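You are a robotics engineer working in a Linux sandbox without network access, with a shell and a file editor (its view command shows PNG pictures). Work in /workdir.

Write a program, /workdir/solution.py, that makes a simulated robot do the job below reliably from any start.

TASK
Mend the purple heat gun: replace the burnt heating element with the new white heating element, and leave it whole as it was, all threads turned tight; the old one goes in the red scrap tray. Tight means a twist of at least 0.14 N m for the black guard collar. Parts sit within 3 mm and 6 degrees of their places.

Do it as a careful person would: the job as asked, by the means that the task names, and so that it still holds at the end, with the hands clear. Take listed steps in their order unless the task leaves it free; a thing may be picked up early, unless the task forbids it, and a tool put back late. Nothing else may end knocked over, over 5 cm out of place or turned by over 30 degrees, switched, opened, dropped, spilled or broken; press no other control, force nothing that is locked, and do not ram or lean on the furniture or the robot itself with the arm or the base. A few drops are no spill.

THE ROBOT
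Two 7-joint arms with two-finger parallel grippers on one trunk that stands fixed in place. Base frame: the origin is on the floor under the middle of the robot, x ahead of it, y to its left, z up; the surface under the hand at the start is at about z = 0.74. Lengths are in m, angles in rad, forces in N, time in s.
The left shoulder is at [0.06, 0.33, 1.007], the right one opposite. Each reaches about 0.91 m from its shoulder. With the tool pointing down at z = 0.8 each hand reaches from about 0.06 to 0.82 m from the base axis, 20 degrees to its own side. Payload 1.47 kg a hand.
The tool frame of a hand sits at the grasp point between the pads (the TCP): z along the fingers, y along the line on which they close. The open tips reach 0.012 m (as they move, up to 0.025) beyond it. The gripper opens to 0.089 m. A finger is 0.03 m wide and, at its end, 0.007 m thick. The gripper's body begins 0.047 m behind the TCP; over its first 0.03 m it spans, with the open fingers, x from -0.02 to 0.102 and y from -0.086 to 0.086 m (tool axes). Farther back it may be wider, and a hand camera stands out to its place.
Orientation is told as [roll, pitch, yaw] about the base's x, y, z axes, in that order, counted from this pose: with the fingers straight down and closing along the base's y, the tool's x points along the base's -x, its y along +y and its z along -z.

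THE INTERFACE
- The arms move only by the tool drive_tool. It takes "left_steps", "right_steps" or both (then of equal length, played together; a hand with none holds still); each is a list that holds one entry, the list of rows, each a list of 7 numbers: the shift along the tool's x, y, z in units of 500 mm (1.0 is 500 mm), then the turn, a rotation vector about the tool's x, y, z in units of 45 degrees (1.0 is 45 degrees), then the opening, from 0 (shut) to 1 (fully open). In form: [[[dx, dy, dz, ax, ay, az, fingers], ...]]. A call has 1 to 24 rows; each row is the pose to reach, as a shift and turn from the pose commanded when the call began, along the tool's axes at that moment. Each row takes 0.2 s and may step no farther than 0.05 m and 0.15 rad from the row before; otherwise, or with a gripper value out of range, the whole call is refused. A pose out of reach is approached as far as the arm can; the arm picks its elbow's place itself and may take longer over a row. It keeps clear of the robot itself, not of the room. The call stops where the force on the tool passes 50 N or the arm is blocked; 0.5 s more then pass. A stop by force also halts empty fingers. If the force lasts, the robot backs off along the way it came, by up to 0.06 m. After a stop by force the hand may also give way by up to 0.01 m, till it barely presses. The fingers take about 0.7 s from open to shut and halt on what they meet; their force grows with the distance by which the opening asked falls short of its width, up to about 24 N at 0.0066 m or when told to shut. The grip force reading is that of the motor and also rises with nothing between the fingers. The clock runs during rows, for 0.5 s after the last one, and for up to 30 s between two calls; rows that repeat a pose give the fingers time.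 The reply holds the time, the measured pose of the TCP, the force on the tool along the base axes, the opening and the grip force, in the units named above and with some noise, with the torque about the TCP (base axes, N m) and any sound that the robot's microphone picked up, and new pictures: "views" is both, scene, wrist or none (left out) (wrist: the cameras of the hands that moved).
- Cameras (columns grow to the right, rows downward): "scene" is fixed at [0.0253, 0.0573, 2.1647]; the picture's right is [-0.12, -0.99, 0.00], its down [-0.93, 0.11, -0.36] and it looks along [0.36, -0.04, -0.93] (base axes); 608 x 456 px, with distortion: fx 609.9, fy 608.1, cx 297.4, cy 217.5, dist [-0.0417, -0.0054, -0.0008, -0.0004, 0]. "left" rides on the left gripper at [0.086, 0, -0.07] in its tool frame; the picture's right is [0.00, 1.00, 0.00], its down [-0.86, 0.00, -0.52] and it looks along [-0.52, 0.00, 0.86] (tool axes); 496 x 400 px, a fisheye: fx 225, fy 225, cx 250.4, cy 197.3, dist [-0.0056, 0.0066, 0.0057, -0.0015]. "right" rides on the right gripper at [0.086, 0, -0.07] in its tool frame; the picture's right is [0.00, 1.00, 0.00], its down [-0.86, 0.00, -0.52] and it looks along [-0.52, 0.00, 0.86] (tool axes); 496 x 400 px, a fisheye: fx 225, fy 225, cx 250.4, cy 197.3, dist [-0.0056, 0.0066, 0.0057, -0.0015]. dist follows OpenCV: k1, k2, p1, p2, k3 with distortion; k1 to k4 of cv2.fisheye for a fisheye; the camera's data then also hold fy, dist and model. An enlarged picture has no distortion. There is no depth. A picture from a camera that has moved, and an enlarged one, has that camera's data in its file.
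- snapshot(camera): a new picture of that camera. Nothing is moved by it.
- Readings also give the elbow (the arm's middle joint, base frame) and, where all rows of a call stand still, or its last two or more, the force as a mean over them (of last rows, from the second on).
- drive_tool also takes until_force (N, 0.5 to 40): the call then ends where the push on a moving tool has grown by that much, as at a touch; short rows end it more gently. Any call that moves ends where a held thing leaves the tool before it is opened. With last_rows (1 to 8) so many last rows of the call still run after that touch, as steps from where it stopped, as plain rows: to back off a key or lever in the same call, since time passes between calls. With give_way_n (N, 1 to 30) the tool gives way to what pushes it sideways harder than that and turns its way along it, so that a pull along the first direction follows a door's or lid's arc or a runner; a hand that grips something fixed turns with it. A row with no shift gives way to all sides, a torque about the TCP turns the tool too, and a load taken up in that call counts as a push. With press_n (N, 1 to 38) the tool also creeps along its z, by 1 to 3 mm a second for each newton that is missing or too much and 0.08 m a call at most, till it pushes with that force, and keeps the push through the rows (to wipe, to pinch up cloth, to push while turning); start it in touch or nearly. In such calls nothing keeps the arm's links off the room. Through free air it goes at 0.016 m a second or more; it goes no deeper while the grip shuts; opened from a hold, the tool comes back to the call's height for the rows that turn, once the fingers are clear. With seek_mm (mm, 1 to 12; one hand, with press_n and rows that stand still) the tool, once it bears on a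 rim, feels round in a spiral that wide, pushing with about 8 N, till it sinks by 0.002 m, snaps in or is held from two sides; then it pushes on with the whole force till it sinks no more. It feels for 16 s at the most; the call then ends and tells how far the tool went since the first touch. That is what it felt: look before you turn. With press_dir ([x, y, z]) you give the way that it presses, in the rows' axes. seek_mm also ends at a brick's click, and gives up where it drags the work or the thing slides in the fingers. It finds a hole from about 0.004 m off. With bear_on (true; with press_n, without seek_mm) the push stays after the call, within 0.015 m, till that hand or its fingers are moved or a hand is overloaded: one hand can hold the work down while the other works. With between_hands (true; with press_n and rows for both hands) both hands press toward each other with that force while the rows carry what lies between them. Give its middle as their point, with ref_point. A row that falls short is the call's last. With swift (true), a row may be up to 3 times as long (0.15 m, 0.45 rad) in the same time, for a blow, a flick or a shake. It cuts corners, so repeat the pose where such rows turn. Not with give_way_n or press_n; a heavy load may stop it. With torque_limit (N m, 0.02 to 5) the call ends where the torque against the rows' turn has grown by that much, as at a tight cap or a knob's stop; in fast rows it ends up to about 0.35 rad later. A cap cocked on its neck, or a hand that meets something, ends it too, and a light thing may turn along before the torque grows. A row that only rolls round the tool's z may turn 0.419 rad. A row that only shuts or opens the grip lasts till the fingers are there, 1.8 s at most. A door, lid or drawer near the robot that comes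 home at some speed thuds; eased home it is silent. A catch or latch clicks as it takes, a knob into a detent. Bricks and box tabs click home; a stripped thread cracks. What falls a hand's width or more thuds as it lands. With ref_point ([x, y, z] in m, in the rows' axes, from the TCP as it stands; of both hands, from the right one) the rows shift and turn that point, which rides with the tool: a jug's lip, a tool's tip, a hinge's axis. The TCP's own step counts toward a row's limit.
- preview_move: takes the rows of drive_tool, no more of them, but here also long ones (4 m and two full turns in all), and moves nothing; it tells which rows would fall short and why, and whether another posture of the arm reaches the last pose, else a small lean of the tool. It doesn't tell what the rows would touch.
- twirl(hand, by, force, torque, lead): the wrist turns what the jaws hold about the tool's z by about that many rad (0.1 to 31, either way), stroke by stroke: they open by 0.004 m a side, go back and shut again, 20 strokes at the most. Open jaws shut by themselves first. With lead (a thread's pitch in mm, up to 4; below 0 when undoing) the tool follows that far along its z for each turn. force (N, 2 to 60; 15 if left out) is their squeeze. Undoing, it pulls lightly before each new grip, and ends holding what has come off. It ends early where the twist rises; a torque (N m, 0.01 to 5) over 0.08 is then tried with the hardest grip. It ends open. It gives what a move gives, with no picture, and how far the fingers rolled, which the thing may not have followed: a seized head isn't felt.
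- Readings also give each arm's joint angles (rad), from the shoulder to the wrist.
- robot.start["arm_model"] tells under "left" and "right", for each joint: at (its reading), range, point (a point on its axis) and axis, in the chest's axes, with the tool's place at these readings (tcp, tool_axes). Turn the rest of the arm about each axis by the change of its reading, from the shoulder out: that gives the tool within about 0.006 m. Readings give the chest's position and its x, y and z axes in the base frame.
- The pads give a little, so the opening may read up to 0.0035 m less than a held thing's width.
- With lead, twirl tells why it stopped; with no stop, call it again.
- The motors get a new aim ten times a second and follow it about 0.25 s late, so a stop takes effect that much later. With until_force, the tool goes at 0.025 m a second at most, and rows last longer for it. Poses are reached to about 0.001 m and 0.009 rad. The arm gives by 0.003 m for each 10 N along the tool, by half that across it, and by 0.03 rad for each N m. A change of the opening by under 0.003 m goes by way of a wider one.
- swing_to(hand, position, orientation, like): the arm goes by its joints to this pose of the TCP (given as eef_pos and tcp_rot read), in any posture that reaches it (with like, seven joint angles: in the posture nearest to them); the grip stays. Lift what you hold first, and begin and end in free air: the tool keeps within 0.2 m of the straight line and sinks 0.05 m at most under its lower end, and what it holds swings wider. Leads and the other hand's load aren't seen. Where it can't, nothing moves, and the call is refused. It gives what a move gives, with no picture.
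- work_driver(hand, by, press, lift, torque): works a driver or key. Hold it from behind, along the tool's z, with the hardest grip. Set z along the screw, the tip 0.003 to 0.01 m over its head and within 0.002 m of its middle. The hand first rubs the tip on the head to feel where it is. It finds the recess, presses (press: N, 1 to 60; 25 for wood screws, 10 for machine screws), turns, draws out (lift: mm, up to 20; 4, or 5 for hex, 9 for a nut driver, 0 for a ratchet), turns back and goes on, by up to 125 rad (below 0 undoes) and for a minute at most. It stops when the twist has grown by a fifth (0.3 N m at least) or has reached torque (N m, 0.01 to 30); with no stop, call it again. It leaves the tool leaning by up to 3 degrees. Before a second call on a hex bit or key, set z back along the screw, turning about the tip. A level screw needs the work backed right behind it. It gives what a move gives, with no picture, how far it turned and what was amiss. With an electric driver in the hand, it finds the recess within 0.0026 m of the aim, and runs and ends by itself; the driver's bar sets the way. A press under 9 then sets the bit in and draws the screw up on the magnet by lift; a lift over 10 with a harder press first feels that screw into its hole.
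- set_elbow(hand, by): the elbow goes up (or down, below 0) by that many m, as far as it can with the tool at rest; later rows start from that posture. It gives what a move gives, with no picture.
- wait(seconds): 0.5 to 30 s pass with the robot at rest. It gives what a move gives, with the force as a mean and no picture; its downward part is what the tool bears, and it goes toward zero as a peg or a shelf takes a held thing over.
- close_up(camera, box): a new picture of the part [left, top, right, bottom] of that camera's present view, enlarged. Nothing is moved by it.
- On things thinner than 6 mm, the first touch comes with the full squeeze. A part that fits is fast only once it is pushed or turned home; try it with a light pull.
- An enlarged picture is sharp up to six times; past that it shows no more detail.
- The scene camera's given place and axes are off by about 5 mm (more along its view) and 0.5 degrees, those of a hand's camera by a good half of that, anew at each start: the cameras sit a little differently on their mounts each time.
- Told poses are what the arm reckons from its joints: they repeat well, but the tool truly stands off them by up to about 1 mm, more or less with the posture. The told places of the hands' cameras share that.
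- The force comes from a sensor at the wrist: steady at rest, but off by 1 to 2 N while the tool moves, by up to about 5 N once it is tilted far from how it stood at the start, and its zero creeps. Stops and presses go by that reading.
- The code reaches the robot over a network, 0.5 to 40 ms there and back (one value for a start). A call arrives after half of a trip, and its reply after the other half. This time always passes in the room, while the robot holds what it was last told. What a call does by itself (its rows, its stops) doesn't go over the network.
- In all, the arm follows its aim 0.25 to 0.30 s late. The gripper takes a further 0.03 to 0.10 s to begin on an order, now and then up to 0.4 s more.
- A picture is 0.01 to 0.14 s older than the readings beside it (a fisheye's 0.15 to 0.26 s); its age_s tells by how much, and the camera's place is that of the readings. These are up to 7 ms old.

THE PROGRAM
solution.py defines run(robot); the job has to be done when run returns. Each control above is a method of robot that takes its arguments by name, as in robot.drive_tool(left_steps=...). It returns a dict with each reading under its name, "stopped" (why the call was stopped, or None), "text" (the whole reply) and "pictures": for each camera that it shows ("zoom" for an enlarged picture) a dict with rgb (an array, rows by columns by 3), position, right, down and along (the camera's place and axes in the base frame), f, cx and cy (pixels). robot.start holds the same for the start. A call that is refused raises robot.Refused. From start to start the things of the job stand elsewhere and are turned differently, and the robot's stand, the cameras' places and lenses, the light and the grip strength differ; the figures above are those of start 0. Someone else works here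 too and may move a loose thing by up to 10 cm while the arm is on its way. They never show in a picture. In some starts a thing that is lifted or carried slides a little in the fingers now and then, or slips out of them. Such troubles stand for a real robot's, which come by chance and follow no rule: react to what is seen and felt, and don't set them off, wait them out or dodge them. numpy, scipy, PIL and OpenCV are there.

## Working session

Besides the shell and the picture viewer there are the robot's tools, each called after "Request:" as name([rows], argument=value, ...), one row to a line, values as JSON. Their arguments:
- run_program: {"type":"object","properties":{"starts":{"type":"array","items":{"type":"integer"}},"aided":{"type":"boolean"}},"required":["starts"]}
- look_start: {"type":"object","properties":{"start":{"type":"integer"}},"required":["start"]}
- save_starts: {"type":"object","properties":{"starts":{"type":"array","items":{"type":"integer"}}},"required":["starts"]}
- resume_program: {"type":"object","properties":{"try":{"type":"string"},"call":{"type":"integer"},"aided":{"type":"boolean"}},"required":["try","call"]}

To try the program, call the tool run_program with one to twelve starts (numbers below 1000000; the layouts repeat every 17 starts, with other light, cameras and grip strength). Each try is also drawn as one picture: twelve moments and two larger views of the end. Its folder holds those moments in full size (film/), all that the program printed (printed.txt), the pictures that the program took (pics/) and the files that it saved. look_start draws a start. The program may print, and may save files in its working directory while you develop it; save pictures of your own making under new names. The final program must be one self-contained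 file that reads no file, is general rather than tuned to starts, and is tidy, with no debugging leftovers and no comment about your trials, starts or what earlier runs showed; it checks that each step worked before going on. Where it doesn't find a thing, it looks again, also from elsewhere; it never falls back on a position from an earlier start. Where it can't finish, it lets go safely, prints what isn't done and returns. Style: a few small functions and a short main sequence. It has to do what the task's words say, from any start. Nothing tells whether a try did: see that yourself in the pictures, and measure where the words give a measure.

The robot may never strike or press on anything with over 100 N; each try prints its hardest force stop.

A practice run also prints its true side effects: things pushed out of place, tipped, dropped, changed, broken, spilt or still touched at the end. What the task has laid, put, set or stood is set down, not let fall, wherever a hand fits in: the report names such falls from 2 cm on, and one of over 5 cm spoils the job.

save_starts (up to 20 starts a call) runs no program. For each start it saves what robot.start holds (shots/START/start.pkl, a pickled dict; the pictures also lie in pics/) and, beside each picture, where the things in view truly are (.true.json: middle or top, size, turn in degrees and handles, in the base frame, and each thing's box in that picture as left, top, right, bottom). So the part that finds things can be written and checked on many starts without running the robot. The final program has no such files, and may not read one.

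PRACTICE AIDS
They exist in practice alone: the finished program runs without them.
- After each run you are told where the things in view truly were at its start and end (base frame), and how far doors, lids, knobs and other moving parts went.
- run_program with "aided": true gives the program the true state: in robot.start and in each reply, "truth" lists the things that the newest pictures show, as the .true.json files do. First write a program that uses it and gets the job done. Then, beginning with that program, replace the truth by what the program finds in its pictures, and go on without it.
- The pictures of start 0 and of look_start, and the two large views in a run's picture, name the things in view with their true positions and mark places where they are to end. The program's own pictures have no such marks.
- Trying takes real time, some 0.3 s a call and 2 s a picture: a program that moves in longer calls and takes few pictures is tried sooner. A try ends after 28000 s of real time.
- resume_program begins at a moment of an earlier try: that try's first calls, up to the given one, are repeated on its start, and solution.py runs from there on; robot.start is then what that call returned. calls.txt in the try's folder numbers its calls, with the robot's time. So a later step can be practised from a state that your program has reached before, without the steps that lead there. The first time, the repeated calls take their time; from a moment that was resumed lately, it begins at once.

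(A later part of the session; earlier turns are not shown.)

View /workdir/dev/m0.png

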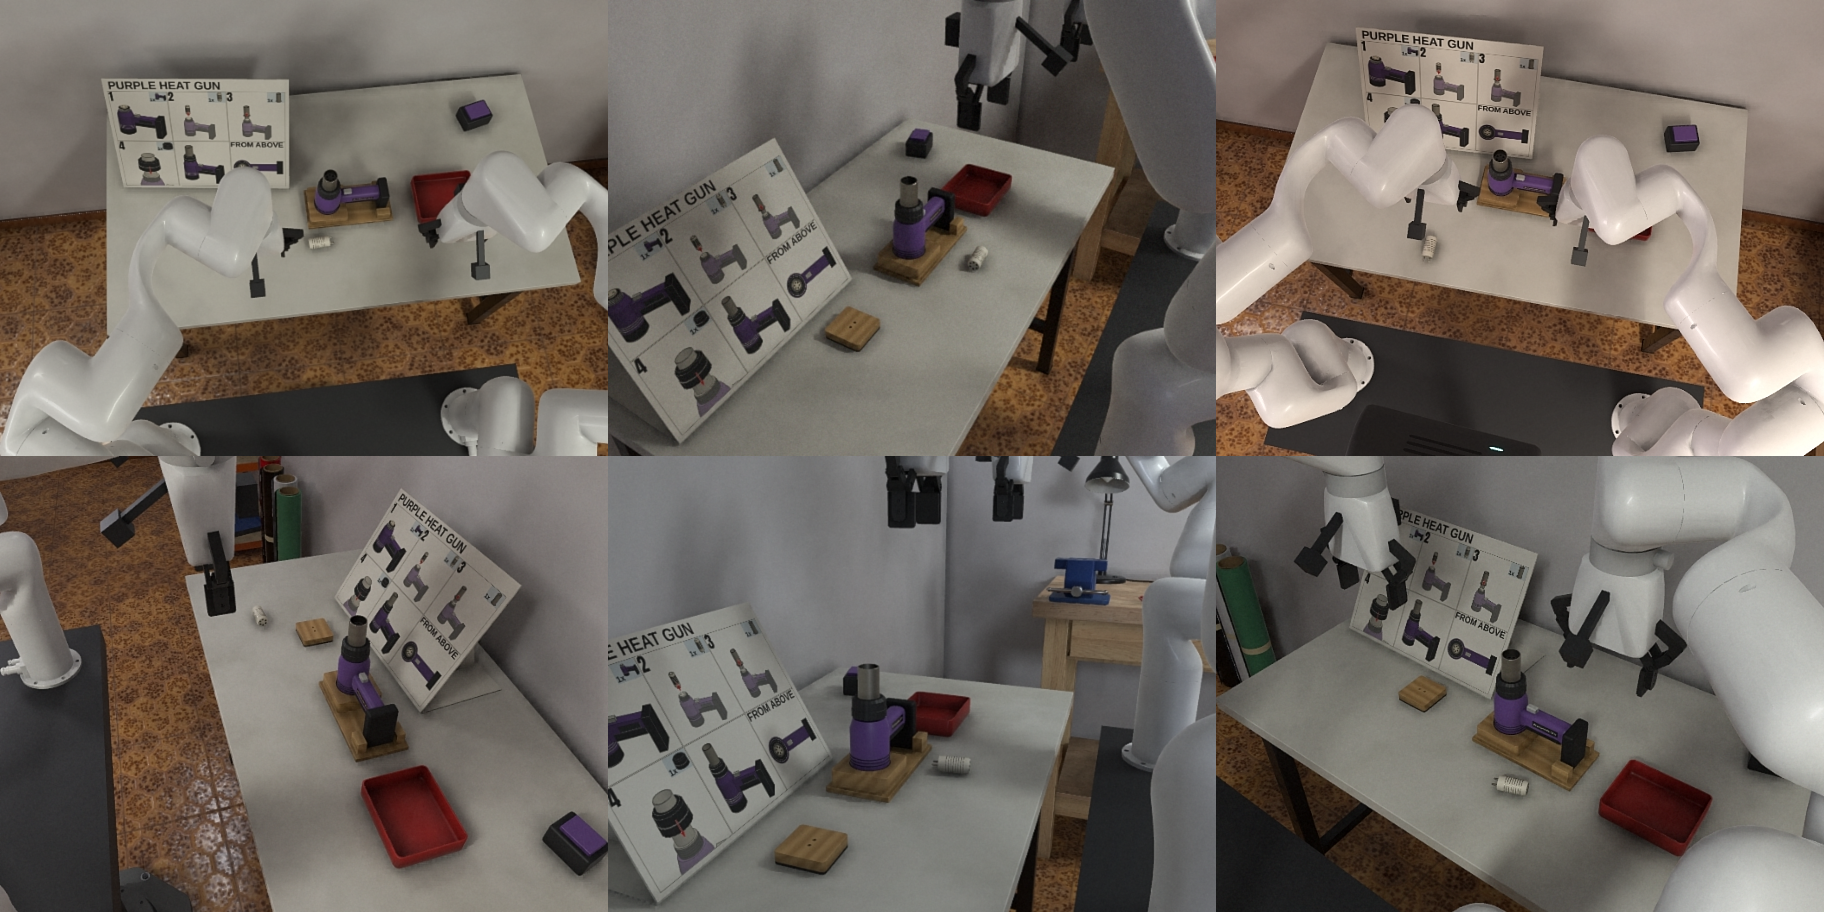

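View /workdir/dev/m1.png

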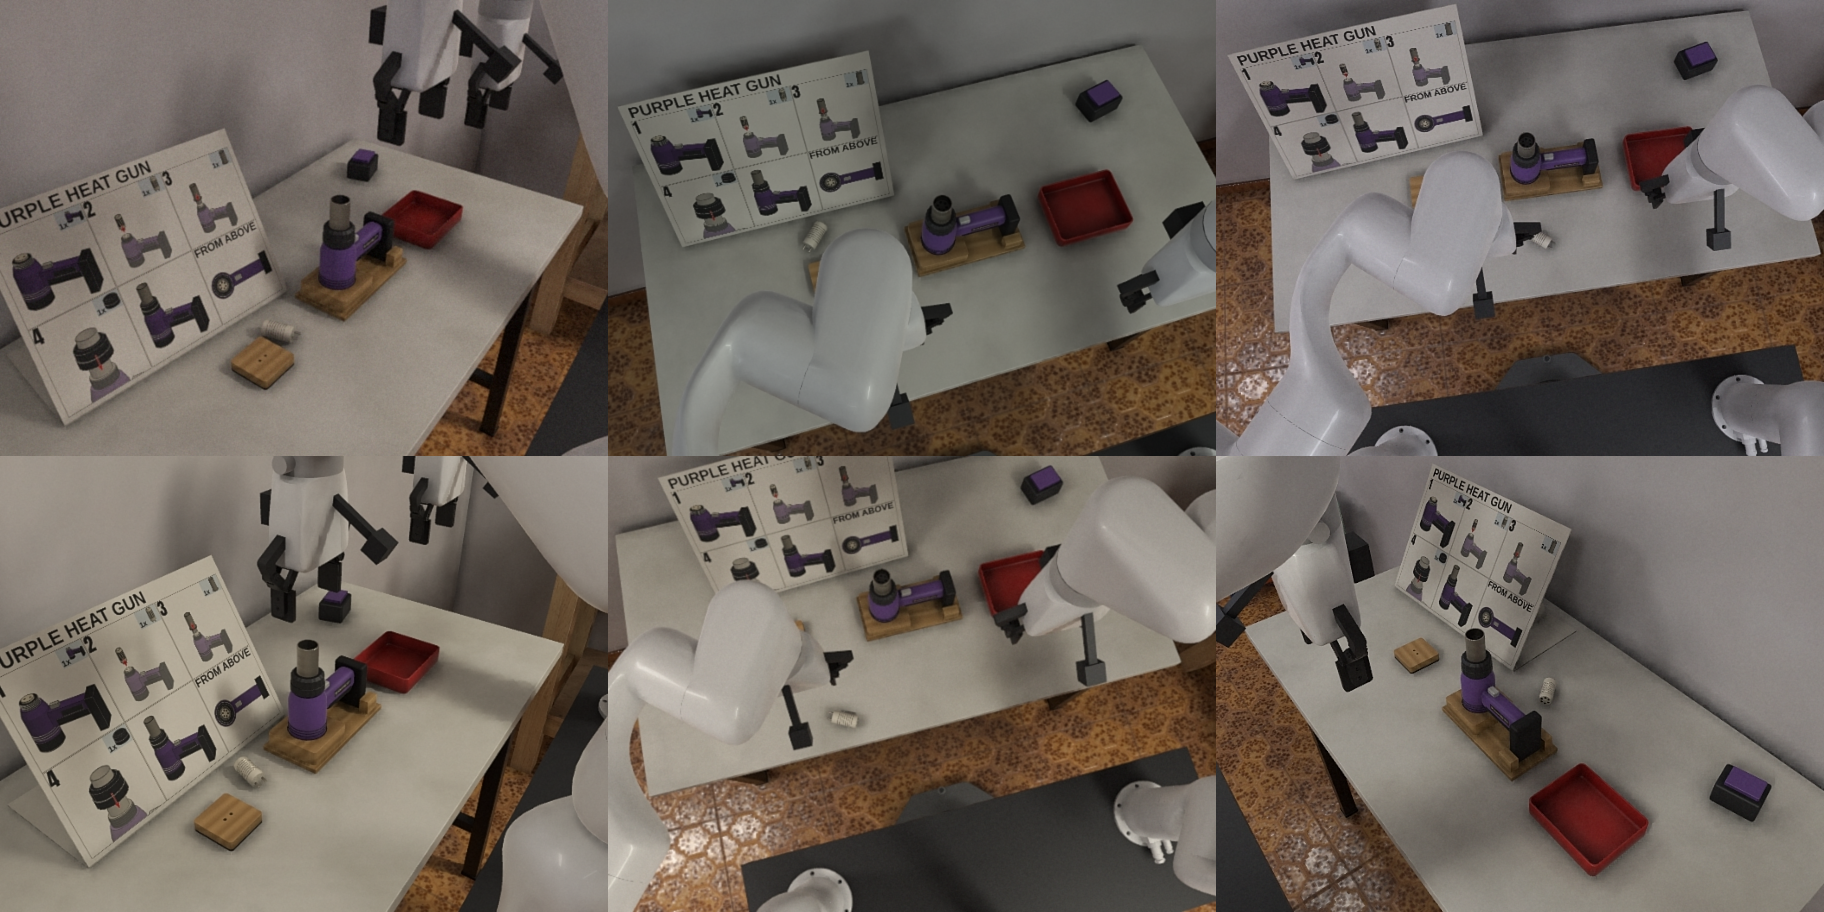

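View /workdir/dev/m2.png

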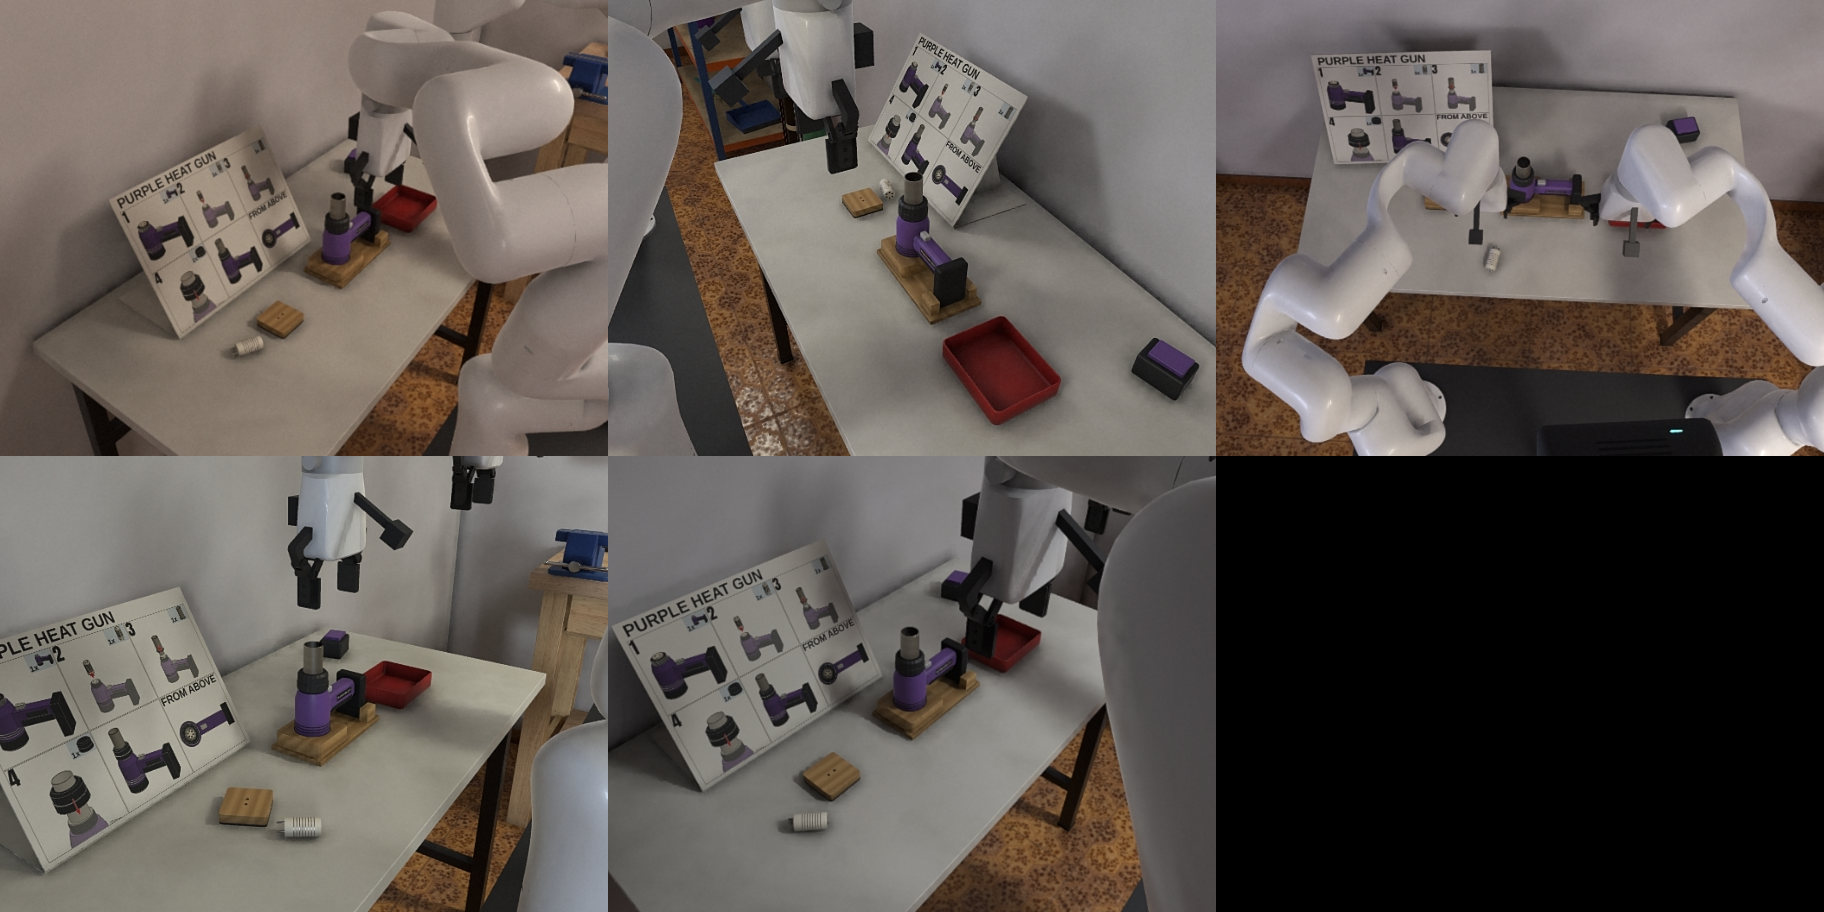

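```bash
cd /workdir; cat > dev/lib0.py <<'EOF'
import numpy as np, cv2, pickle, json
from scipy.spatial.transform import Rotation as Rot
DOWN = np.diag([-1.0, 1.0, -1.0])
def rpy(r=0,p=0,y=0): return Rot.from_euler('xyz',[r,p,y]).as_matrix() @ DOWN
class Arm:
    def __init__(s, robot, side):
        s.robot, s.side = robot, side
        s.take(robot.start); s.sync(); s.grip = min(1.0, s.opening/0.0888)
    def take(s, r):
        s.r = r
        s.pos = np.array(r[s.side+'_eef_pos']); s.rot = rpy(*r[s.side+'_tcp_rot'])
        s.opening = r[s.side+'_opening']; s.force=np.array(r[s.side+'_contact_force'])
        s.torque=np.array(r[s.side+'_torque']); s.q=np.array(r[s.side+'_joint angles'])
    def sync(s): s.p, s.R = s.pos.copy(), s.rot.copy()
    def rows(s, poses, grip):
        return [[*map(float,s.R.T@(p-s.p)/0.5), *map(float,Rot.from_matrix(s.R.T@R).as_rotvec()/(np.pi/4)), float(grip)] for p,R in poses]
    def path(s,p,R,step=0.04,turn=0.13):
        rv = Rot.from_matrix(s.R.T@R).as_rotvec()
        n = int(max(1,np.ceil(np.linalg.norm(p-s.p)/step),np.ceil(np.linalg.norm(rv)/turn)))
        return [(s.p+(p-s.p)*k/n, s.R@Rot.from_rotvec(rv*k/n).as_matrix()) for k in range(1,n+1)]
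    def move(s,p=None,R=None,grip=None,step=0.04,turn=0.13,hold=0,**kw):
        p = s.p if p is None else np.array(p,float); R = s.R if R is None else R
        if grip is not None: s.grip=grip
        poses = s.path(p,R,step,turn)+[(p,R)]*hold
        while poses:
            part,poses = poses[:24],poses[24:]
            r = s.robot.drive_tool(**{s.side+'_steps':[s.rows(part,s.grip)]},**kw)
            s.take(r); s.p,s.R = part[-1]
            if r['stopped']:
                print('STOP',r['stopped']); s.sync(); break
        return r
    def log(s,tag=''):
        print(tag,'t',s.r['time_s'],'pos',s.pos,'cmd',s.p.round(4),'rot',s.r[s.side+'_tcp_rot'],'F',s.force,'T',s.torque,'open',s.opening,'gf',s.r[s.side+'_grip_force'],'q',s.q)
def keep(name,pic):
    pickle.dump(pic,open(name+'.pkl','wb'))
EOF
cat > dev/e1.py <<'EOF'
def run(robot):
    print(robot.start.keys()); 
    import os; print(os.getcwd())
    T={t['name']:t for t in robot.start['truth']} if isinstance(robot.start['truth'],list) else robot.start['truth']
    print(T)
    for box in ([100,75,200,140],[160,75,260,140],[210,75,300,140],[100,135,200,195],[160,135,300,195]):
        r=robot.close_up(camera='scene',box=box)
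    print({k:(v if k!='rgb' else v.shape) for k,v in r['pictures']['zoom'].items()})
    print(r['text'])
    L,R=Arm(robot,'left'),Arm(robot,'right')
    g=np.array(T['steel nozzle tube']['centre']); e=np.array(T['white heating element']['centre'])
    L.move([0.38,0.3,1.11]); L.log()
    r=R.move([g[0],g[1],0.98],views='both'); R.log()
    print(r['text'])
    r=robot.close_up(camera='right',box=[190,130,310,230])
    print({k:(v if k!='rgb' else v.shape) for k,v in r['pictures']['zoom'].items()})
    R.move([e[0]-0.03,e[1],0.98]); 
    r=R.move([e[0]-0.03,e[1],0.85],views='wrist'); R.log()
    r=robot.close_up(camera='right',box=[190,130,310,230])
    r=robot.close_up(camera='right',box=[170,250,330,380])
    R.move([e[0]-0.03,e[1],1.0]); 
EOF
cat dev/lib0.py dev/e1.py > solution.py
```

```text
(no output)
```

Request:
run_program(starts=[0], aided=true)

```text
start 0: the program ran to its end; ended at 10 s after 13 calls; force stops 0; side effects: none; picture: runs/002_start0/film.png
truly, at the start (base frame, m): steel nozzle tube middle [0.595, -0.08, 0.899], turned -90.0 degrees; white heating element middle [0.503, -0.054, 0.753], turned -177.0 degrees; black guard collar middle [0.595, -0.08, 0.87], turned -90.0 degrees; burnt heating element middle [0.595, -0.08, 0.89], turned -90.0 degrees; red scrap tray top [0.585, -0.375, 0.744], turned -90.0 degrees; purple heat gun middle [0.595, -0.137, 0.81], turned -90.0 degrees; spares block middle [0.585, 0.13, 0.749], turned -90.0 degrees; red scrap tray middle [0.585, -0.375, 0.757], turned -90.0 degrees
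truly, at the end (base frame, m): steel nozzle tube middle [0.595, -0.08, 0.899], turned -90.0 degrees; white heating element middle [0.503, -0.054, 0.753], turned -177.0 degrees; black guard collar middle [0.595, -0.08, 0.87], turned -90.0 degrees; burnt heating element middle [0.595, -0.08, 0.89], turned -90.0 degrees; red scrap tray top [0.585, -0.375, 0.744], turned -90.0 degrees; purple heat gun middle [0.595, -0.137, 0.81], turned -90.0 degrees; spares block middle [0.585, 0.13, 0.749], turned -90.0 degrees; red scrap tray middle [0.585, -0.375, 0.757], turned -90.0 degrees; heat gun leaflet middle [0.778, 0.204, 0.873], turned -97.0 degrees
-0.08, 0.89], 'size': [0.026, 0.026, 0.061], 'yaw': -90.0, 'tilt': 0, 'foot_top_z': [0.859, 0.92]}, 'red scrap tray': {'name': 'red scrap tray', 'centre': [0.585, -0.375, 0.757], 'size': [0.15, 0.12, 0.035], 'yaw': -90.0, 'tilt': 0, 'foot_top_z': [0.74, 0.775]}, 'purple heat gun': {'name': 'purple heat gun', 'centre': [0.595, -0.137, 0.81], 'size': [0.175, 0.062, 0.12], 'yaw': -90.0, 'tilt': 0, 'foot_top_z': [0.75, 0.87]}, 'spares block': {'name': 'spares block', 'centre': [0.585, 0.13, 0.749], 'size': [0.07, 0.07, 0.018], 'yaw': -90.0, 'tilt': 0, 'foot_top_z': [0.74, 0.758]}}
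{'position': array([0.0253, 0.0573, 2.1647]), 'right': array([-0.1207, -0.9927,  0.    ]), 'down': array([-0.9268,  0.1127, -0.3582]), 'along': array([ 0.3556, -0.0432, -0.9336]), 'f': 2641.5, 'cx': 596.6, 'cy': 455.6, 'age_s': 0.026, 'rgb': (454, 608, 3)}
4.33 times; it has an f, cx and cy of its own
 t 2.0 pos [0.3795 0.2999 1.1097] cmd [0.38 0.3  1.11] rot [-0.004, 0.0, -0.002] F [ 0.1 -0.2 -0.2] T [0.01 0.02 0.01] open 0.0888 gf 0.0 q [ 0.529 -0.553 -0.305  2.11  -0.155  1.56  -2.875]
 t 5.1 pos [ 0.5953 -0.0809  0.98  ] cmd [ 0.595 -0.08   0.98 ] rot [0.002, 0.0, 0.0] F [-0.1  0.   0.1] T [ 0.   -0.01  0.  ] open 0.0888 gf 0.0 q [ 2.815 -0.661 -2.049  1.438 -0.586  1.393 -2.361]
time_s: 5.1
left_eef_pos: [0.3796, 0.2997, 1.1096]
left_tcp_rot: [0.0, 0.0, 0.0]
left_contact_force: [0.2, 0.0, 0.1]
left_torque: [0.0, 0.02, 0.0]
left_opening: 0.0888
left_grip_force: 0.0
left_joint angles: [0.529, -0.552, -0.304, 2.11, -0.157, 1.562, -2.873]
left_elbow: [-0.0279, 0.4001, 1.2828]
right_eef_pos: [0.5953, -0.0809, 0.98]
right_tcp_rot: [0.002, 0.0, 0.0]
right_contact_force: [-0.1, 0.0, 0.1]
right_torque: [0.0, -0.01, 0.0]
right_opening: 0.0888
right_grip_force: 0.0
right_joint angles: [2.815, -0.661, -2.049, 1.438, -0.586, 1.393, -2.361]
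right_elbow: [0.263, -0.35, 1.2241]
right joints allow a turn about the tool's z of: [5.585, -0.873]
chest position: [0.0, 0.0, 1.007]
chest axes: [[1.0, 0.0, 0.0], [0.0, 1.0, 0.0], [0.0, 0.0, 1.0]]
{'position': array([ 0.5099, -0.0811,  1.0501]), 'right': array([-2.0e-04,  1.0e+00,  2.3e-03]), 'down': array([ 0.8551, -0.0009,  0.5184]), 'along': array([ 0.5184,  0.0021, -0.8551]), 'f': 879.3, 'cx': 249.6, 'cy': 321.0, 'age_s': 0.228, 'rgb': (496, 496, 3)}
 t 8.7 pos [ 0.4733 -0.0539  0.85  ] cmd [ 0.473 -0.054  0.85 ] rot [0.001, 0.002, 0.002] F [-0.2 -0.1  0.7] T [ 0.02 -0.02  0.  ] open 0.0888 gf 0.1 q [ 2.698 -0.508 -2.025  2.066 -0.579  0.923 -2.149]
```

```bash
cd /workdir; ls -R runs/002_start0; cat runs/002_start0/calls.txt; head -c 1200 runs/002_start0/printed.txt; cat > dev/mont.py <<'EOF'
import sys
from PIL import Image, ImageDraw
out, cols, *files = sys.argv[1:]
cols=int(cols)
ims=[Image.open(f).convert('RGB') for f in files]
w=max(i.width for i in ims); h=max(i.height for i in ims)
rows=(len(ims)+cols-1)//cols
W=Image.new('RGB',(w*cols,h*rows))
for k,(im,f) in enumerate(zip(ims,files)):
    ImageDraw.Draw(im).text((3,3),'/'.join(f.split('/')[-3:]).replace('pics/',''),fill=(255,255,0))
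    W.paste(im,((k%cols)*w,(k//cols)*h))
W.save(out)
EOF
python3 dev/mont.py dev/a.png 3 $(ls runs/002_start0/pics/*zoom*.png | head -5)
```

```text
runs/002_start0:
calls.txt
film
film.png
pics
printed.txt
solution.py

runs/002_start0/film:
00_0s.png
01_0s.png
02_0s.png
03_5s.png
04_5s.png
05_5s.png
06_5s.png
07_5s.png
08_5s.png
09_10s.png
10_10s.png
11_10s.png

runs/002_start0/pics:
000_left.json
000_left.png
000_right.json
000_right.png
000_scene.json
000_scene.png
001_zoom.json
001_zoom.png
002_zoom.json
002_zoom.png
003_zoom.json
003_zoom.png
004_zoom.json
004_zoom.png
005_zoom.json
005_zoom.png
007_right.json
007_right.png
007_scene.json
007_scene.png
008_zoom.json
008_zoom.png
010_right.json
010_right.png
011_zoom.json
011_zoom.png
012_zoom.json
012_zoom.png
1 0.0 s close_up
2 0.1 s close_up
3 0.1 s close_up
4 0.2 s close_up
5 0.2 s close_up
6 2.0 s drive_tool
7 5.1 s drive_tool
8 5.2 s close_up
9 7.3 s drive_tool
10 8.7 s drive_tool
11 8.7 s close_up
12 8.7 s close_up
13 10.1 s drive_tool
dict_keys(['stopped', 'text', 'time_s', 'left_eef_pos', 'left_tcp_rot', 'left_contact_force', 'left_torque', 'left_opening', 'left_grip_force', 'left_joint angles', 'left_elbow', 'right_eef_pos', 'right_tcp_rot', 'right_contact_force', 'right_torque', 'right_opening', 'right_grip_force', 'right_joint angles', 'right_elbow', 'chest position', 'chest axes', 'truth', 'pictures', 'arm_model'])
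/workdir/runs/002_start0
{'steel nozzle tube': {'name': 'steel nozzle tube', 'centre': [0.595, -0.08, 0.899], 'size': [0.041, 0.041, 0.066], 'yaw': -90.0, 'tilt': 0, 'foot_top_z': [0.866, 0.932]}, 'white heating element': {'name': 'white heating element', 'centre': [0.503, -0.054, 0.753], 'size': [0.026, 0.026, 0.061], 'yaw': -177.0, 'tilt': 90, 'foot_top_z': [0.74, 0.766]}, 'black guard collar': {'name': 'black guard collar', 'centre': [0.595, -0.08, 0.87], 'size': [0.054, 0.054, 0.03], 'yaw': -90.0, 'tilt': 0, 'foot_top_z': [0.855, 0.885]}, 'burnt heating element': {'name': 'burnt heating element', 'centre': [0.595, -0.08, 0.89], 'size': [0.026, 0.026, 0.061], 'yaw': -90.0, 'tilt': 0, 'foot_top_z': [0.859, 0.92]}, 'red scrap tray': {'name': 'red scrap tray', 'centre': [0.585, -0.375, 0.757], 's
```

View /workdir/dev/a.png

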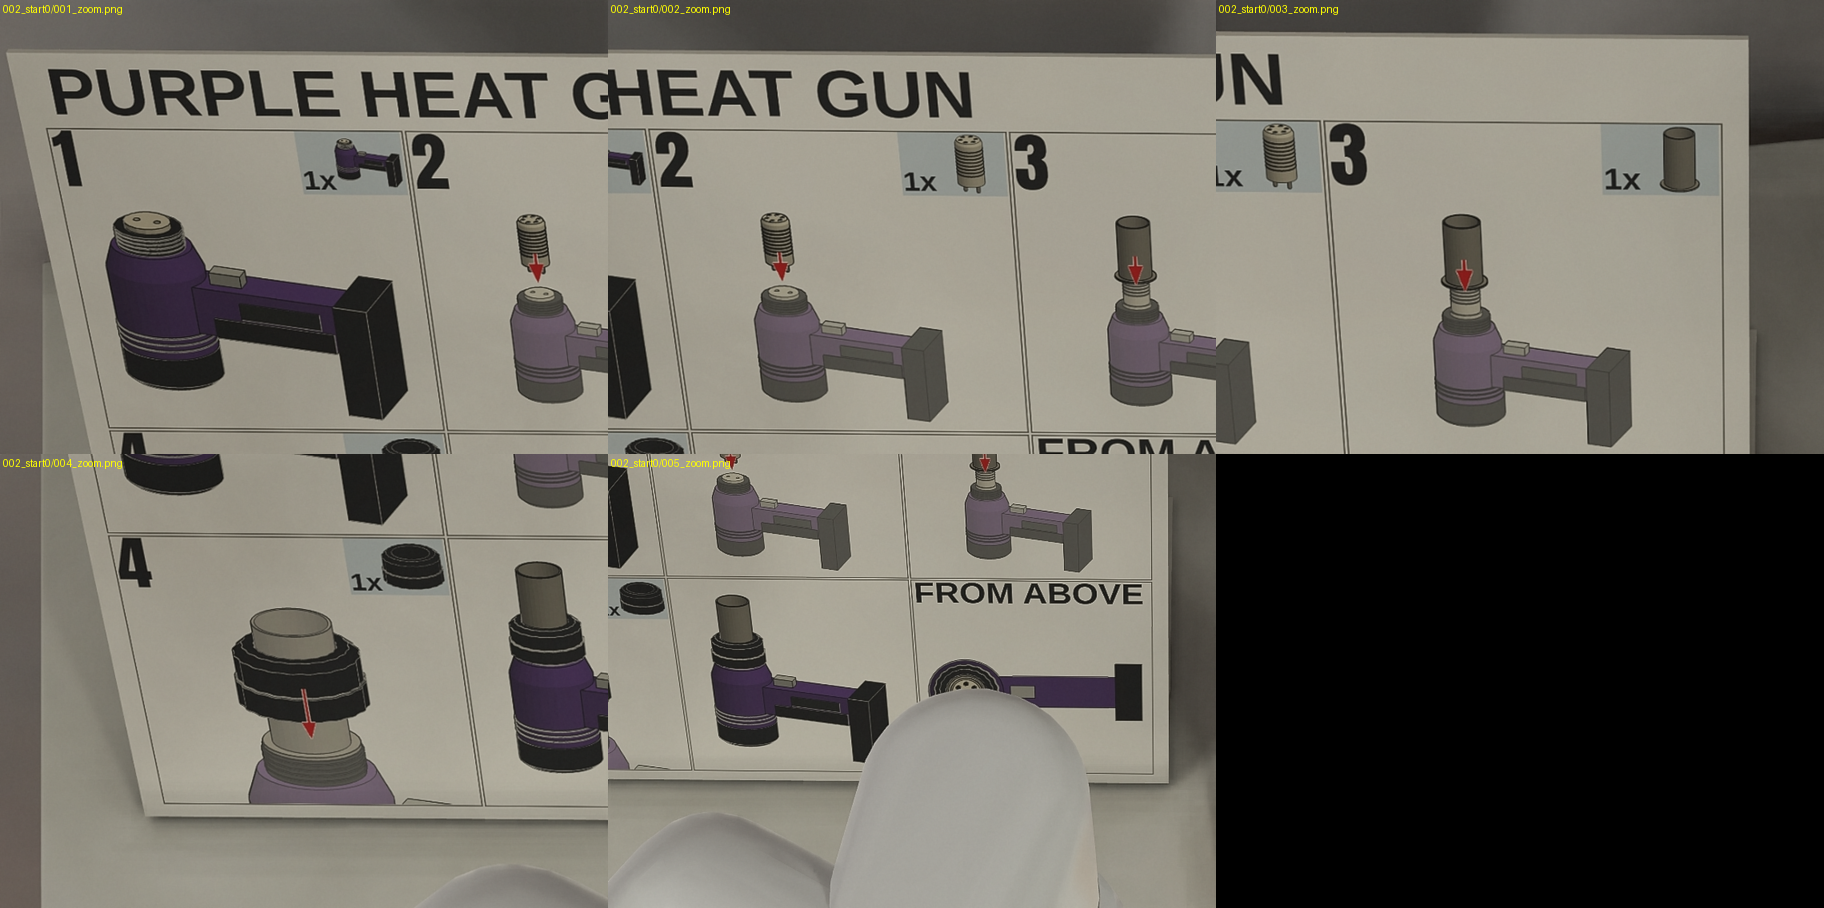

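```bash
cd /workdir; p=runs/002_start0/pics; python3 dev/mont.py dev/a.png 3 $p/007_scene.png $p/007_right.png $p/008_zoom.png $p/010_right.png $p/011_zoom.png $p/012_zoom.png
```

```text
(no output)
```

View /workdir/dev/a.png

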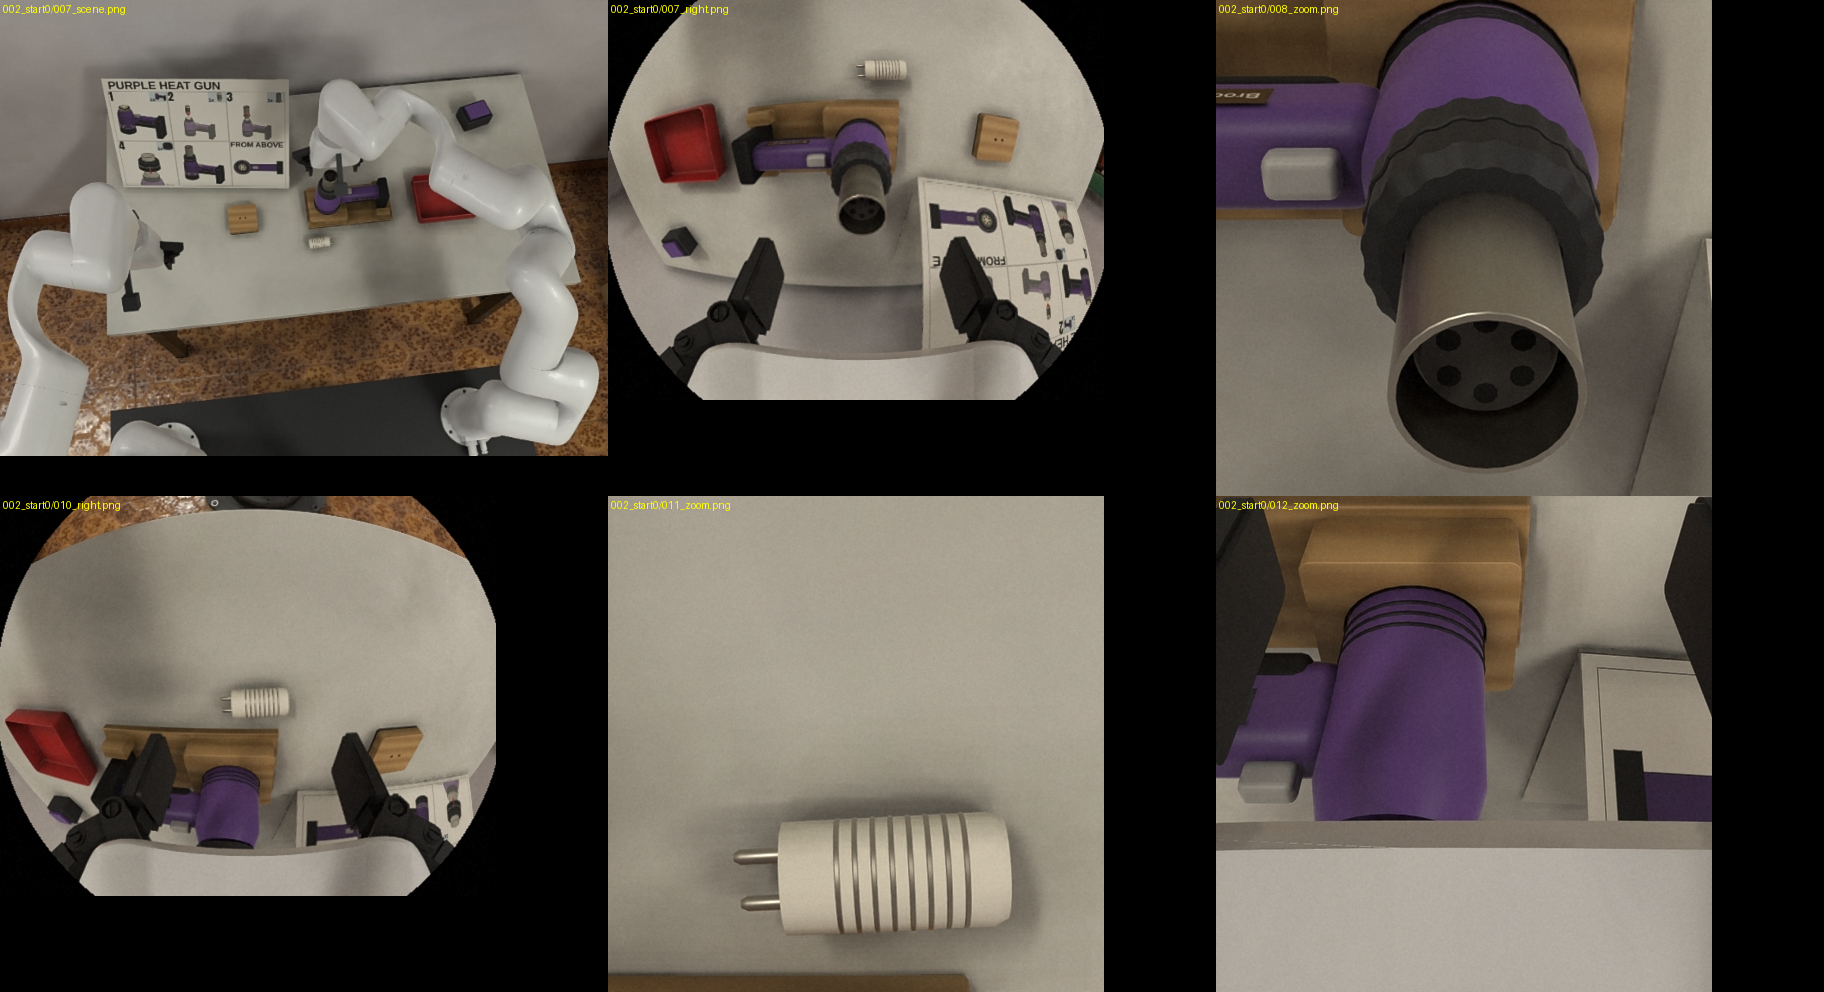

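```bash
cd /workdir; cat >> dev/lib0.py <<'EOF'
def truth(r): return {t['name']:t for t in r['truth']}
def tp(r,*names):
    for t in r.get('truth',[]):
        if any(n in t['name'] for n in names): print('   TRUTH',t['name'],t.get('centre'),t.get('yaw'),t.get('tilt'),t.get('foot_top_z'))
def call(A,name,**kw):
    r=getattr(A.robot,name)(hand=A.side,**kw); A.take(r); A.sync(); A.grip=min(1,A.opening/0.0888)
    print(name,kw,'->',[l for l in r['text'].split('\n') if not l.startswith(('left_','right_','chest'))], r['stopped']); A.log(); return r
EOF
cat > dev/e2.py <<'EOF'
def run(robot):
    T=truth(robot.start)
    L,R=Arm(robot,'left'),Arm(robot,'right')
    g=np.array(T['steel nozzle tube']['centre'])
    # left hand as side camera
    L.move([0.40,0.25,1.05]); 
    Rl=rpy(0,-0.8,-1.0)
    cam=np.array([g[0]-0.17*np.cos(-1.0),g[1]-0.17*np.sin(-1.0),0.0])
    L.move([g[0]-0.16*np.cos(-1.0),g[1]-0.16*np.sin(-1.0),0.97],Rl,views='both'); L.log()
    R.move([g[0],g[1],0.98]); R.log()
    R.move([g[0],g[1],0.90]); R.log()
    r=R.move([g[0],g[1],0.875],until_force=3,step=0.003); R.log('touch'); print(r['text'])
    robot.snapshot(camera='left')
    R.move(R.p+[0,0,0.003]); R.log()
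    R.move(grip=0,hold=3,views='wrist'); R.log('grip')
    robot.snapshot(camera='left')
    r=call(R,'twirl',by=-3.0,force=30,torque=1.0,lead=-2); print({k:v for k,v in r.items() if k not in('text','pictures','truth')})
    tp(robot.snapshot(camera='left'),'collar','gun','tube')
    r=call(R,'twirl',by=-6.28,force=15,lead=-2)
    tp(robot.snapshot(camera='left'),'collar','gun','tube')
    r=call(R,'twirl',by=-6.28,force=15,lead=-2)
    tp(robot.snapshot(camera='left'),'collar','gun','tube')
EOF
cat dev/lib0.py dev/e2.py > solution.py
```

```text
(no output)
```

Request:
run_program(starts=[0], aided=true)

```text
start 0: the program ran to its end; ended at 90 s after 15 calls; force stops 0; side effects: hg collar is still touched; picture: runs/003_start0/film.png
truly, at the start (base frame, m): steel nozzle tube middle [0.595, -0.08, 0.899], turned -90.0 degrees; white heating element middle [0.503, -0.054, 0.753], turned -177.0 degrees; black guard collar middle [0.595, -0.08, 0.87], turned -90.0 degrees; burnt heating element middle [0.595, -0.08, 0.89], turned -90.0 degrees; red scrap tray top [0.585, -0.375, 0.744], turned -90.0 degrees; purple heat gun middle [0.595, -0.137, 0.81], turned -90.0 degrees; spares block middle [0.585, 0.13, 0.749], turned -90.0 degrees; red scrap tray middle [0.585, -0.375, 0.757], turned -90.0 degrees
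truly, at the end (base frame, m): steel nozzle tube middle [0.595, -0.081, 0.899], turned -90.0 degrees; white heating element middle [0.503, -0.054, 0.753], turned -177.0 degrees; black guard collar middle [0.595, -0.081, 0.881], turned -59.0 degrees; burnt heating element middle [0.595, -0.081, 0.89], turned -90.0 degrees; red scrap tray top [0.585, -0.375, 0.744], turned -90.0 degrees; purple heat gun middle [0.595, -0.138, 0.81], turned -90.0 degrees; spares block middle [0.585, 0.13, 0.749], turned -90.0 degrees; red scrap tray middle [0.585, -0.375, 0.757], turned -90.0 degrees; heat gun leaflet middle [0.778, 0.204, 0.873], turned -97.0 degrees
  -2.073]
{'stopped': None, 'time_s': 41.1, 'left_eef_pos': [0.5086, 0.0545, 0.97], 'left_tcp_rot': [-0.003, -0.799, -1.0], 'left_contact_force': [-1.2, 2.4, -0.5], 'left_mean force': [-1.17, 2.32, -0.54], 'left_torque': [-0.29, -0.16, -0.04], 'left_opening': 0.0888, 'left_grip_force': 0.1, 'left_joint angles': [1.927, -0.719, -1.508, 2.416, -0.965, 0.208, -3.051], 'left_elbow': [0.176, 0.4899, 1.23], 'right_eef_pos': [0.5954, -0.0806, 0.8917], 'right_tcp_rot': [0.012, 0.0, -0.136], 'right_contact_force': [-0.2, 0.0, 0.2], 'right_mean force': [-0.17, -0.06, 0.14], 'right_torque': [-0.01, -0.02, 0.0], 'right_opening': 0.0651, 'right_grip_force': 0.1, 'right_joint angles': [2.705, -0.894, -1.897, 1.581, -0.862, 1.3, -2.073], 'right_elbow': [0.2981, -0.3859, 1.1768], 'chest position': [0.0, 0.0, 1.007], 'chest axes': [[1.0, 0.0, 0.0], [0.0, 1.0, 0.0], [0.0, 0.0, 1.0]], 'fingers rolled': -3.002, 'strokes': 3}
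   TRUTH steel nozzle tube [0.595, -0.081, 0.899] -90.0 0 [0.866, 0.932]
   TRUTH black guard collar [0.595, -0.081, 0.872] 82.0 0 [0.857, 0.887]
   TRUTH purple heat gun [0.595, -0.138, 0.81] -90.0 0 [0.75, 0.87]
   TRUTH heat gun leaflet [0.778, 0.204, 0.873] -97.0 0 [0.74, 1.005]
twirl {'by': -6.28, 'force': 15, 'lead': -2} -> ['time_s: 73.0', 'fingers rolled: -6.283', 'strokes: 3'] None
 t 73.0 pos [ 0.5946 -0.0801  0.8966] cmd [ 0.5946 -0.0801  0.8966] rot [-0.005, 0.003, -0.14] F [ 0.1 -0.3  0.1] T [0.04 0.01 0.  ] open 0.0648 gf 0.1 q [ 2.679 -1.052 -1.723  1.543 -1.042  1.459 -1.995]
   TRUTH steel nozzle tube [0.595, -0.081, 0.899] -90.0 0 [0.866, 0.932]
   TRUTH black guard collar [0.595, -0.081, 0.875] 81.0 0 [0.86, 0.89]
   TRUTH purple heat gun [0.595, -0.138, 0.81] -90.0 0 [0.75, 0.87]
   TRUTH heat gun leaflet [0.778, 0.204, 0.873] -97.0 0 [0.74, 1.005]
twirl {'by': -6.28, 'force': 15, 'lead': -2} -> ['time_s: 90.0', 'fingers rolled: -3.84', 'strokes: 2', 'stopped: it has come off its thread and is still held'] it has come off its thread and is still held
 t 90.0 pos [ 0.5944 -0.08    0.9041] cmd [ 0.5944 -0.08    0.9041] rot [-0.007, 0.003, 0.558] F [ 0.   0.  -0.2] T [ 0.01  0.   -0.01] open 0.0522 gf 24.2 q [ 2.67  -1.129 -1.628  1.531 -1.131  1.541 -2.662]
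   TRUTH steel nozzle tube [0.595, -0.081, 0.899] -90.0 0 [0.866, 0.932]
   TRUTH black guard collar [0.595, -0.081, 0.881] -59.0 0 [0.866, 0.897]
   TRUTH purple heat gun [0.595, -0.138, 0.81] -90.0 0 [0.75, 0.87]
   TRUTH heat gun leaflet [0.778, 0.204, 0.873] -97.0 0 [0.74, 1.005]
```

```bash
cd /workdir; p=runs/003_start0; head -c 4500 $p/printed.txt; ls $p/pics/*.png; python3 dev/mont.py dev/a.png 3 $(ls $p/pics/*.png | tail -n +4)
```

```text
 t 4.2 pos [0.5083 0.0543 0.9703] cmd [0.5086 0.0546 0.97  ] rot [-0.002, -0.799, -1.002] F [-1.1  3.1 -0.7] T [-0.36 -0.18 -0.08] open 0.0888 gf 0.0 q [ 1.927 -0.719 -1.504  2.416 -0.965  0.211 -3.051]
 t 7.4 pos [ 0.5952 -0.0809  0.9804] cmd [ 0.595 -0.08   0.98 ] rot [0.002, 0.0, 0.0] F [ 0.3 -0.3  0.2] T [0.05 0.05 0.  ] open 0.0888 gf 0.0 q [ 2.817 -0.658 -2.053  1.438 -0.583  1.391 -2.363]
 t 8.3 pos [ 0.5946 -0.0798  0.9008] cmd [ 0.595 -0.08   0.9  ] rot [0.002, 0.0, 0.002] F [-0.3  0.5  0.9] T [-0.05 -0.03 -0.01] open 0.0888 gf 0.1 q [ 2.813 -0.719 -2.114  1.585 -0.644  1.211 -2.318]
STOP stopped in row 8 (right hand): the force on the tool changed by as much as was asked; the commanded pose now lies on the row's line, as far along as the tool got
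touch t 10.4 pos [ 0.5959 -0.081   0.8847] cmd [ 0.5959 -0.081   0.8847] rot [0.002, 0.0, 0.0] F [ 0.  -0.4  0.7] T [0.03 0.   0.  ] open 0.0888 gf 0.0 q [ 2.813 -0.744 -2.122  1.6   -0.67   1.183 -2.307]
time_s: 10.4
left_eef_pos: [0.5086, 0.0546, 0.97]
left_tcp_rot: [-0.003, -0.799, -1.0]
left_contact_force: [-1.2, 2.5, -0.4]
left_torque: [-0.29, -0.15, -0.05]
left_opening: 0.0888
left_grip_force: 0.1
left_joint angles: [1.927, -0.719, -1.508, 2.416, -0.965, 0.208, -3.051]
left_elbow: [0.176, 0.4899, 1.23]
right_eef_pos: [0.5959, -0.081, 0.8847]
right_tcp_rot: [0.002, 0.0, 0.0]
right_contact_force: [0.0, -0.4, 0.7]
right_torque: [0.03, 0.0, 0.0]
right_opening: 0.0888
right_grip_force: 0.0
right_joint angles: [2.813, -0.744, -2.122, 1.6, -0.67, 1.183, -2.307]
right_elbow: [0.281, -0.3581, 1.204]
right joints allow a turn about the tool's z of: [5.411, -0.873]
chest position: [0.0, 0.0, 1.007]
chest axes: [[1.0, 0.0, 0.0], [0.0, 1.0, 0.0], [0.0, 0.0, 1.0]]
stopped in row 8 (right hand): the force on the tool changed by as much as was asked; the commanded pose now lies on the row's line, as far along as the tool got
 t 12.0 pos [ 0.5954 -0.08    0.888 ] cmd [ 0.5959 -0.081   0.8877] rot [0.002, 0.0, 0.0] F [-0.2  0.   0.2] T [ 0.   -0.03  0.  ] open 0.0888 gf 0.0 q [ 2.813 -0.742 -2.119  1.595 -0.668  1.19  -2.306]
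grip t 13.7 pos [ 0.5957 -0.08    0.8897] cmd [ 0.5959 -0.081   0.8877] rot [0.002, -0.004, 0.0] F [-1.3 -1.   4. ] T [-0.03  0.04  0.01] open 0.0522 gf 23.6 q [ 2.813 -0.738 -2.115  1.595 -0.668  1.192 -2.306]
twirl {'by': -3.0, 'force': 30, 'torque': 1.0, 'lead': -2} -> ['time_s: 41.1', 'fingers rolled: -3.002', 'strokes: 3'] None
 t 41.1 pos [ 0.5954 -0.0806  0.8917] cmd [ 0.5954 -0.0806  0.8917] rot [0.012, 0.0, -0.136] F [-0.2  0.   0.2] T [-0.01 -0.02  0.  ] open 0.0651 gf 0.1 q [ 2.705 -0.894 -1.897  1.581 -0.862  1.3   -2.073]
{'stopped': None, 'time_s': 41.1, 'left_eef_pos': [0.5086, 0.0545, 0.97], 'left_tcp_rot': [-0.003, -0.799, -1.0], 'left_contact_force': [-1.2, 2.4, -0.5], 'left_mean force': [-1.17, 2.32, -0.54], 'left_torque': [-0.29, -0.16, -0.04], 'left_opening': 0.0888, 'left_grip_force': 0.1, 'left_joint angles': [1.927, -0.719, -1.508, 2.416, -0.965, 0.208, -3.051], 'left_elbow': [0.176, 0.4899, 1.23], 'right_eef_pos': [0.5954, -0.0806, 0.8917], 'right_tcp_rot': [0.012, 0.0, -0.136], 'right_contact_force': [-0.2, 0.0, 0.2], 'right_mean force': [-0.17, -0.06, 0.14], 'right_torque': [-0.01, -0.02, 0.0], 'right_opening': 0.0651, 'right_grip_force': 0.1, 'right_joint angles': [2.705, -0.894, -1.897, 1.581, -0.862, 1.3, -2.073], 'right_elbow': [0.2981, -0.3859, 1.1768], 'chest position': [0.0, 0.0, 1.007], 'chest axes': [[1.0, 0.0, 0.0], [0.0, 1.0, 0.0], [0.0, 0.0, 1.0]], 'fingers rolled': -3.002, 'strokes': 3}
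   TRUTH steel nozzle tube [0.595, -0.081, 0.899] -90.0 0 [0.866, 0.932]
   TRUTH black guard collar [0.595, -0.081, 0.872] 82.0 0 [0.857, 0.887]
   TRUTH purple heat gun [0.595, -0.138, 0.81] -90.0 0 [0.75, 0.87]
   TRUTH heat gun leaflet [0.778, 0.204, 0.873] -97.0 0 [0.74, 1.005]
twirl {'by': -6.28, 'force': 15, 'lead': -2} -> ['time_s: 73.0', 'fingers rolled: -6.283', 'strokes: 3'] None
 t 73.0 pos [ 0.5946 -0.0801  0.8966] cmd [ 0.5946 -0.0801  0.8966] rot [-0.005, 0.003, -0.14] F [ 0.1 -0.3  0.1] T [0.04 0.01 0.  ] open 0.0648 gf 0.1 q [ 2.679 -1.052 -1.723  1.543 -1.042  1.459 -1.995]
   TRUTH steel nozzle tube [0.595, -0.081, 0.899] -90.0 0 [0.866, 0.932]
   TRUTH black guard collar [0.595, -0.081, 0.875] 81.0 0 [0.86, 0.89]
   TRUTH purple heat gun [0.595, -0.138, 0.81] -90.0 0 [0.75, 0.87]
   TRUTH heat gun leaflet [0.778, 0.204, 0.873] -97.0 0 [0.74, 1.005]
twirl {'by': -6.28, 'force': 15, 'lead': -2} -> ['time_s: 90.0', 'runs/003_start0/pics/000_left.png
runs/003_start0/pics/000_right.png
runs/003_start0/pics/000_scene.png
runs/003_start0/pics/002_left.png
runs/003_start0/pics/002_scene.png
runs/003_start0/pics/007_left.png
runs/003_start0/pics/009_right.png
runs/003_start0/pics/010_left.png
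runs/003_start0/pics/013_left.png
runs/003_start0/pics/016_left.png
runs/003_start0/pics/019_left.png
```

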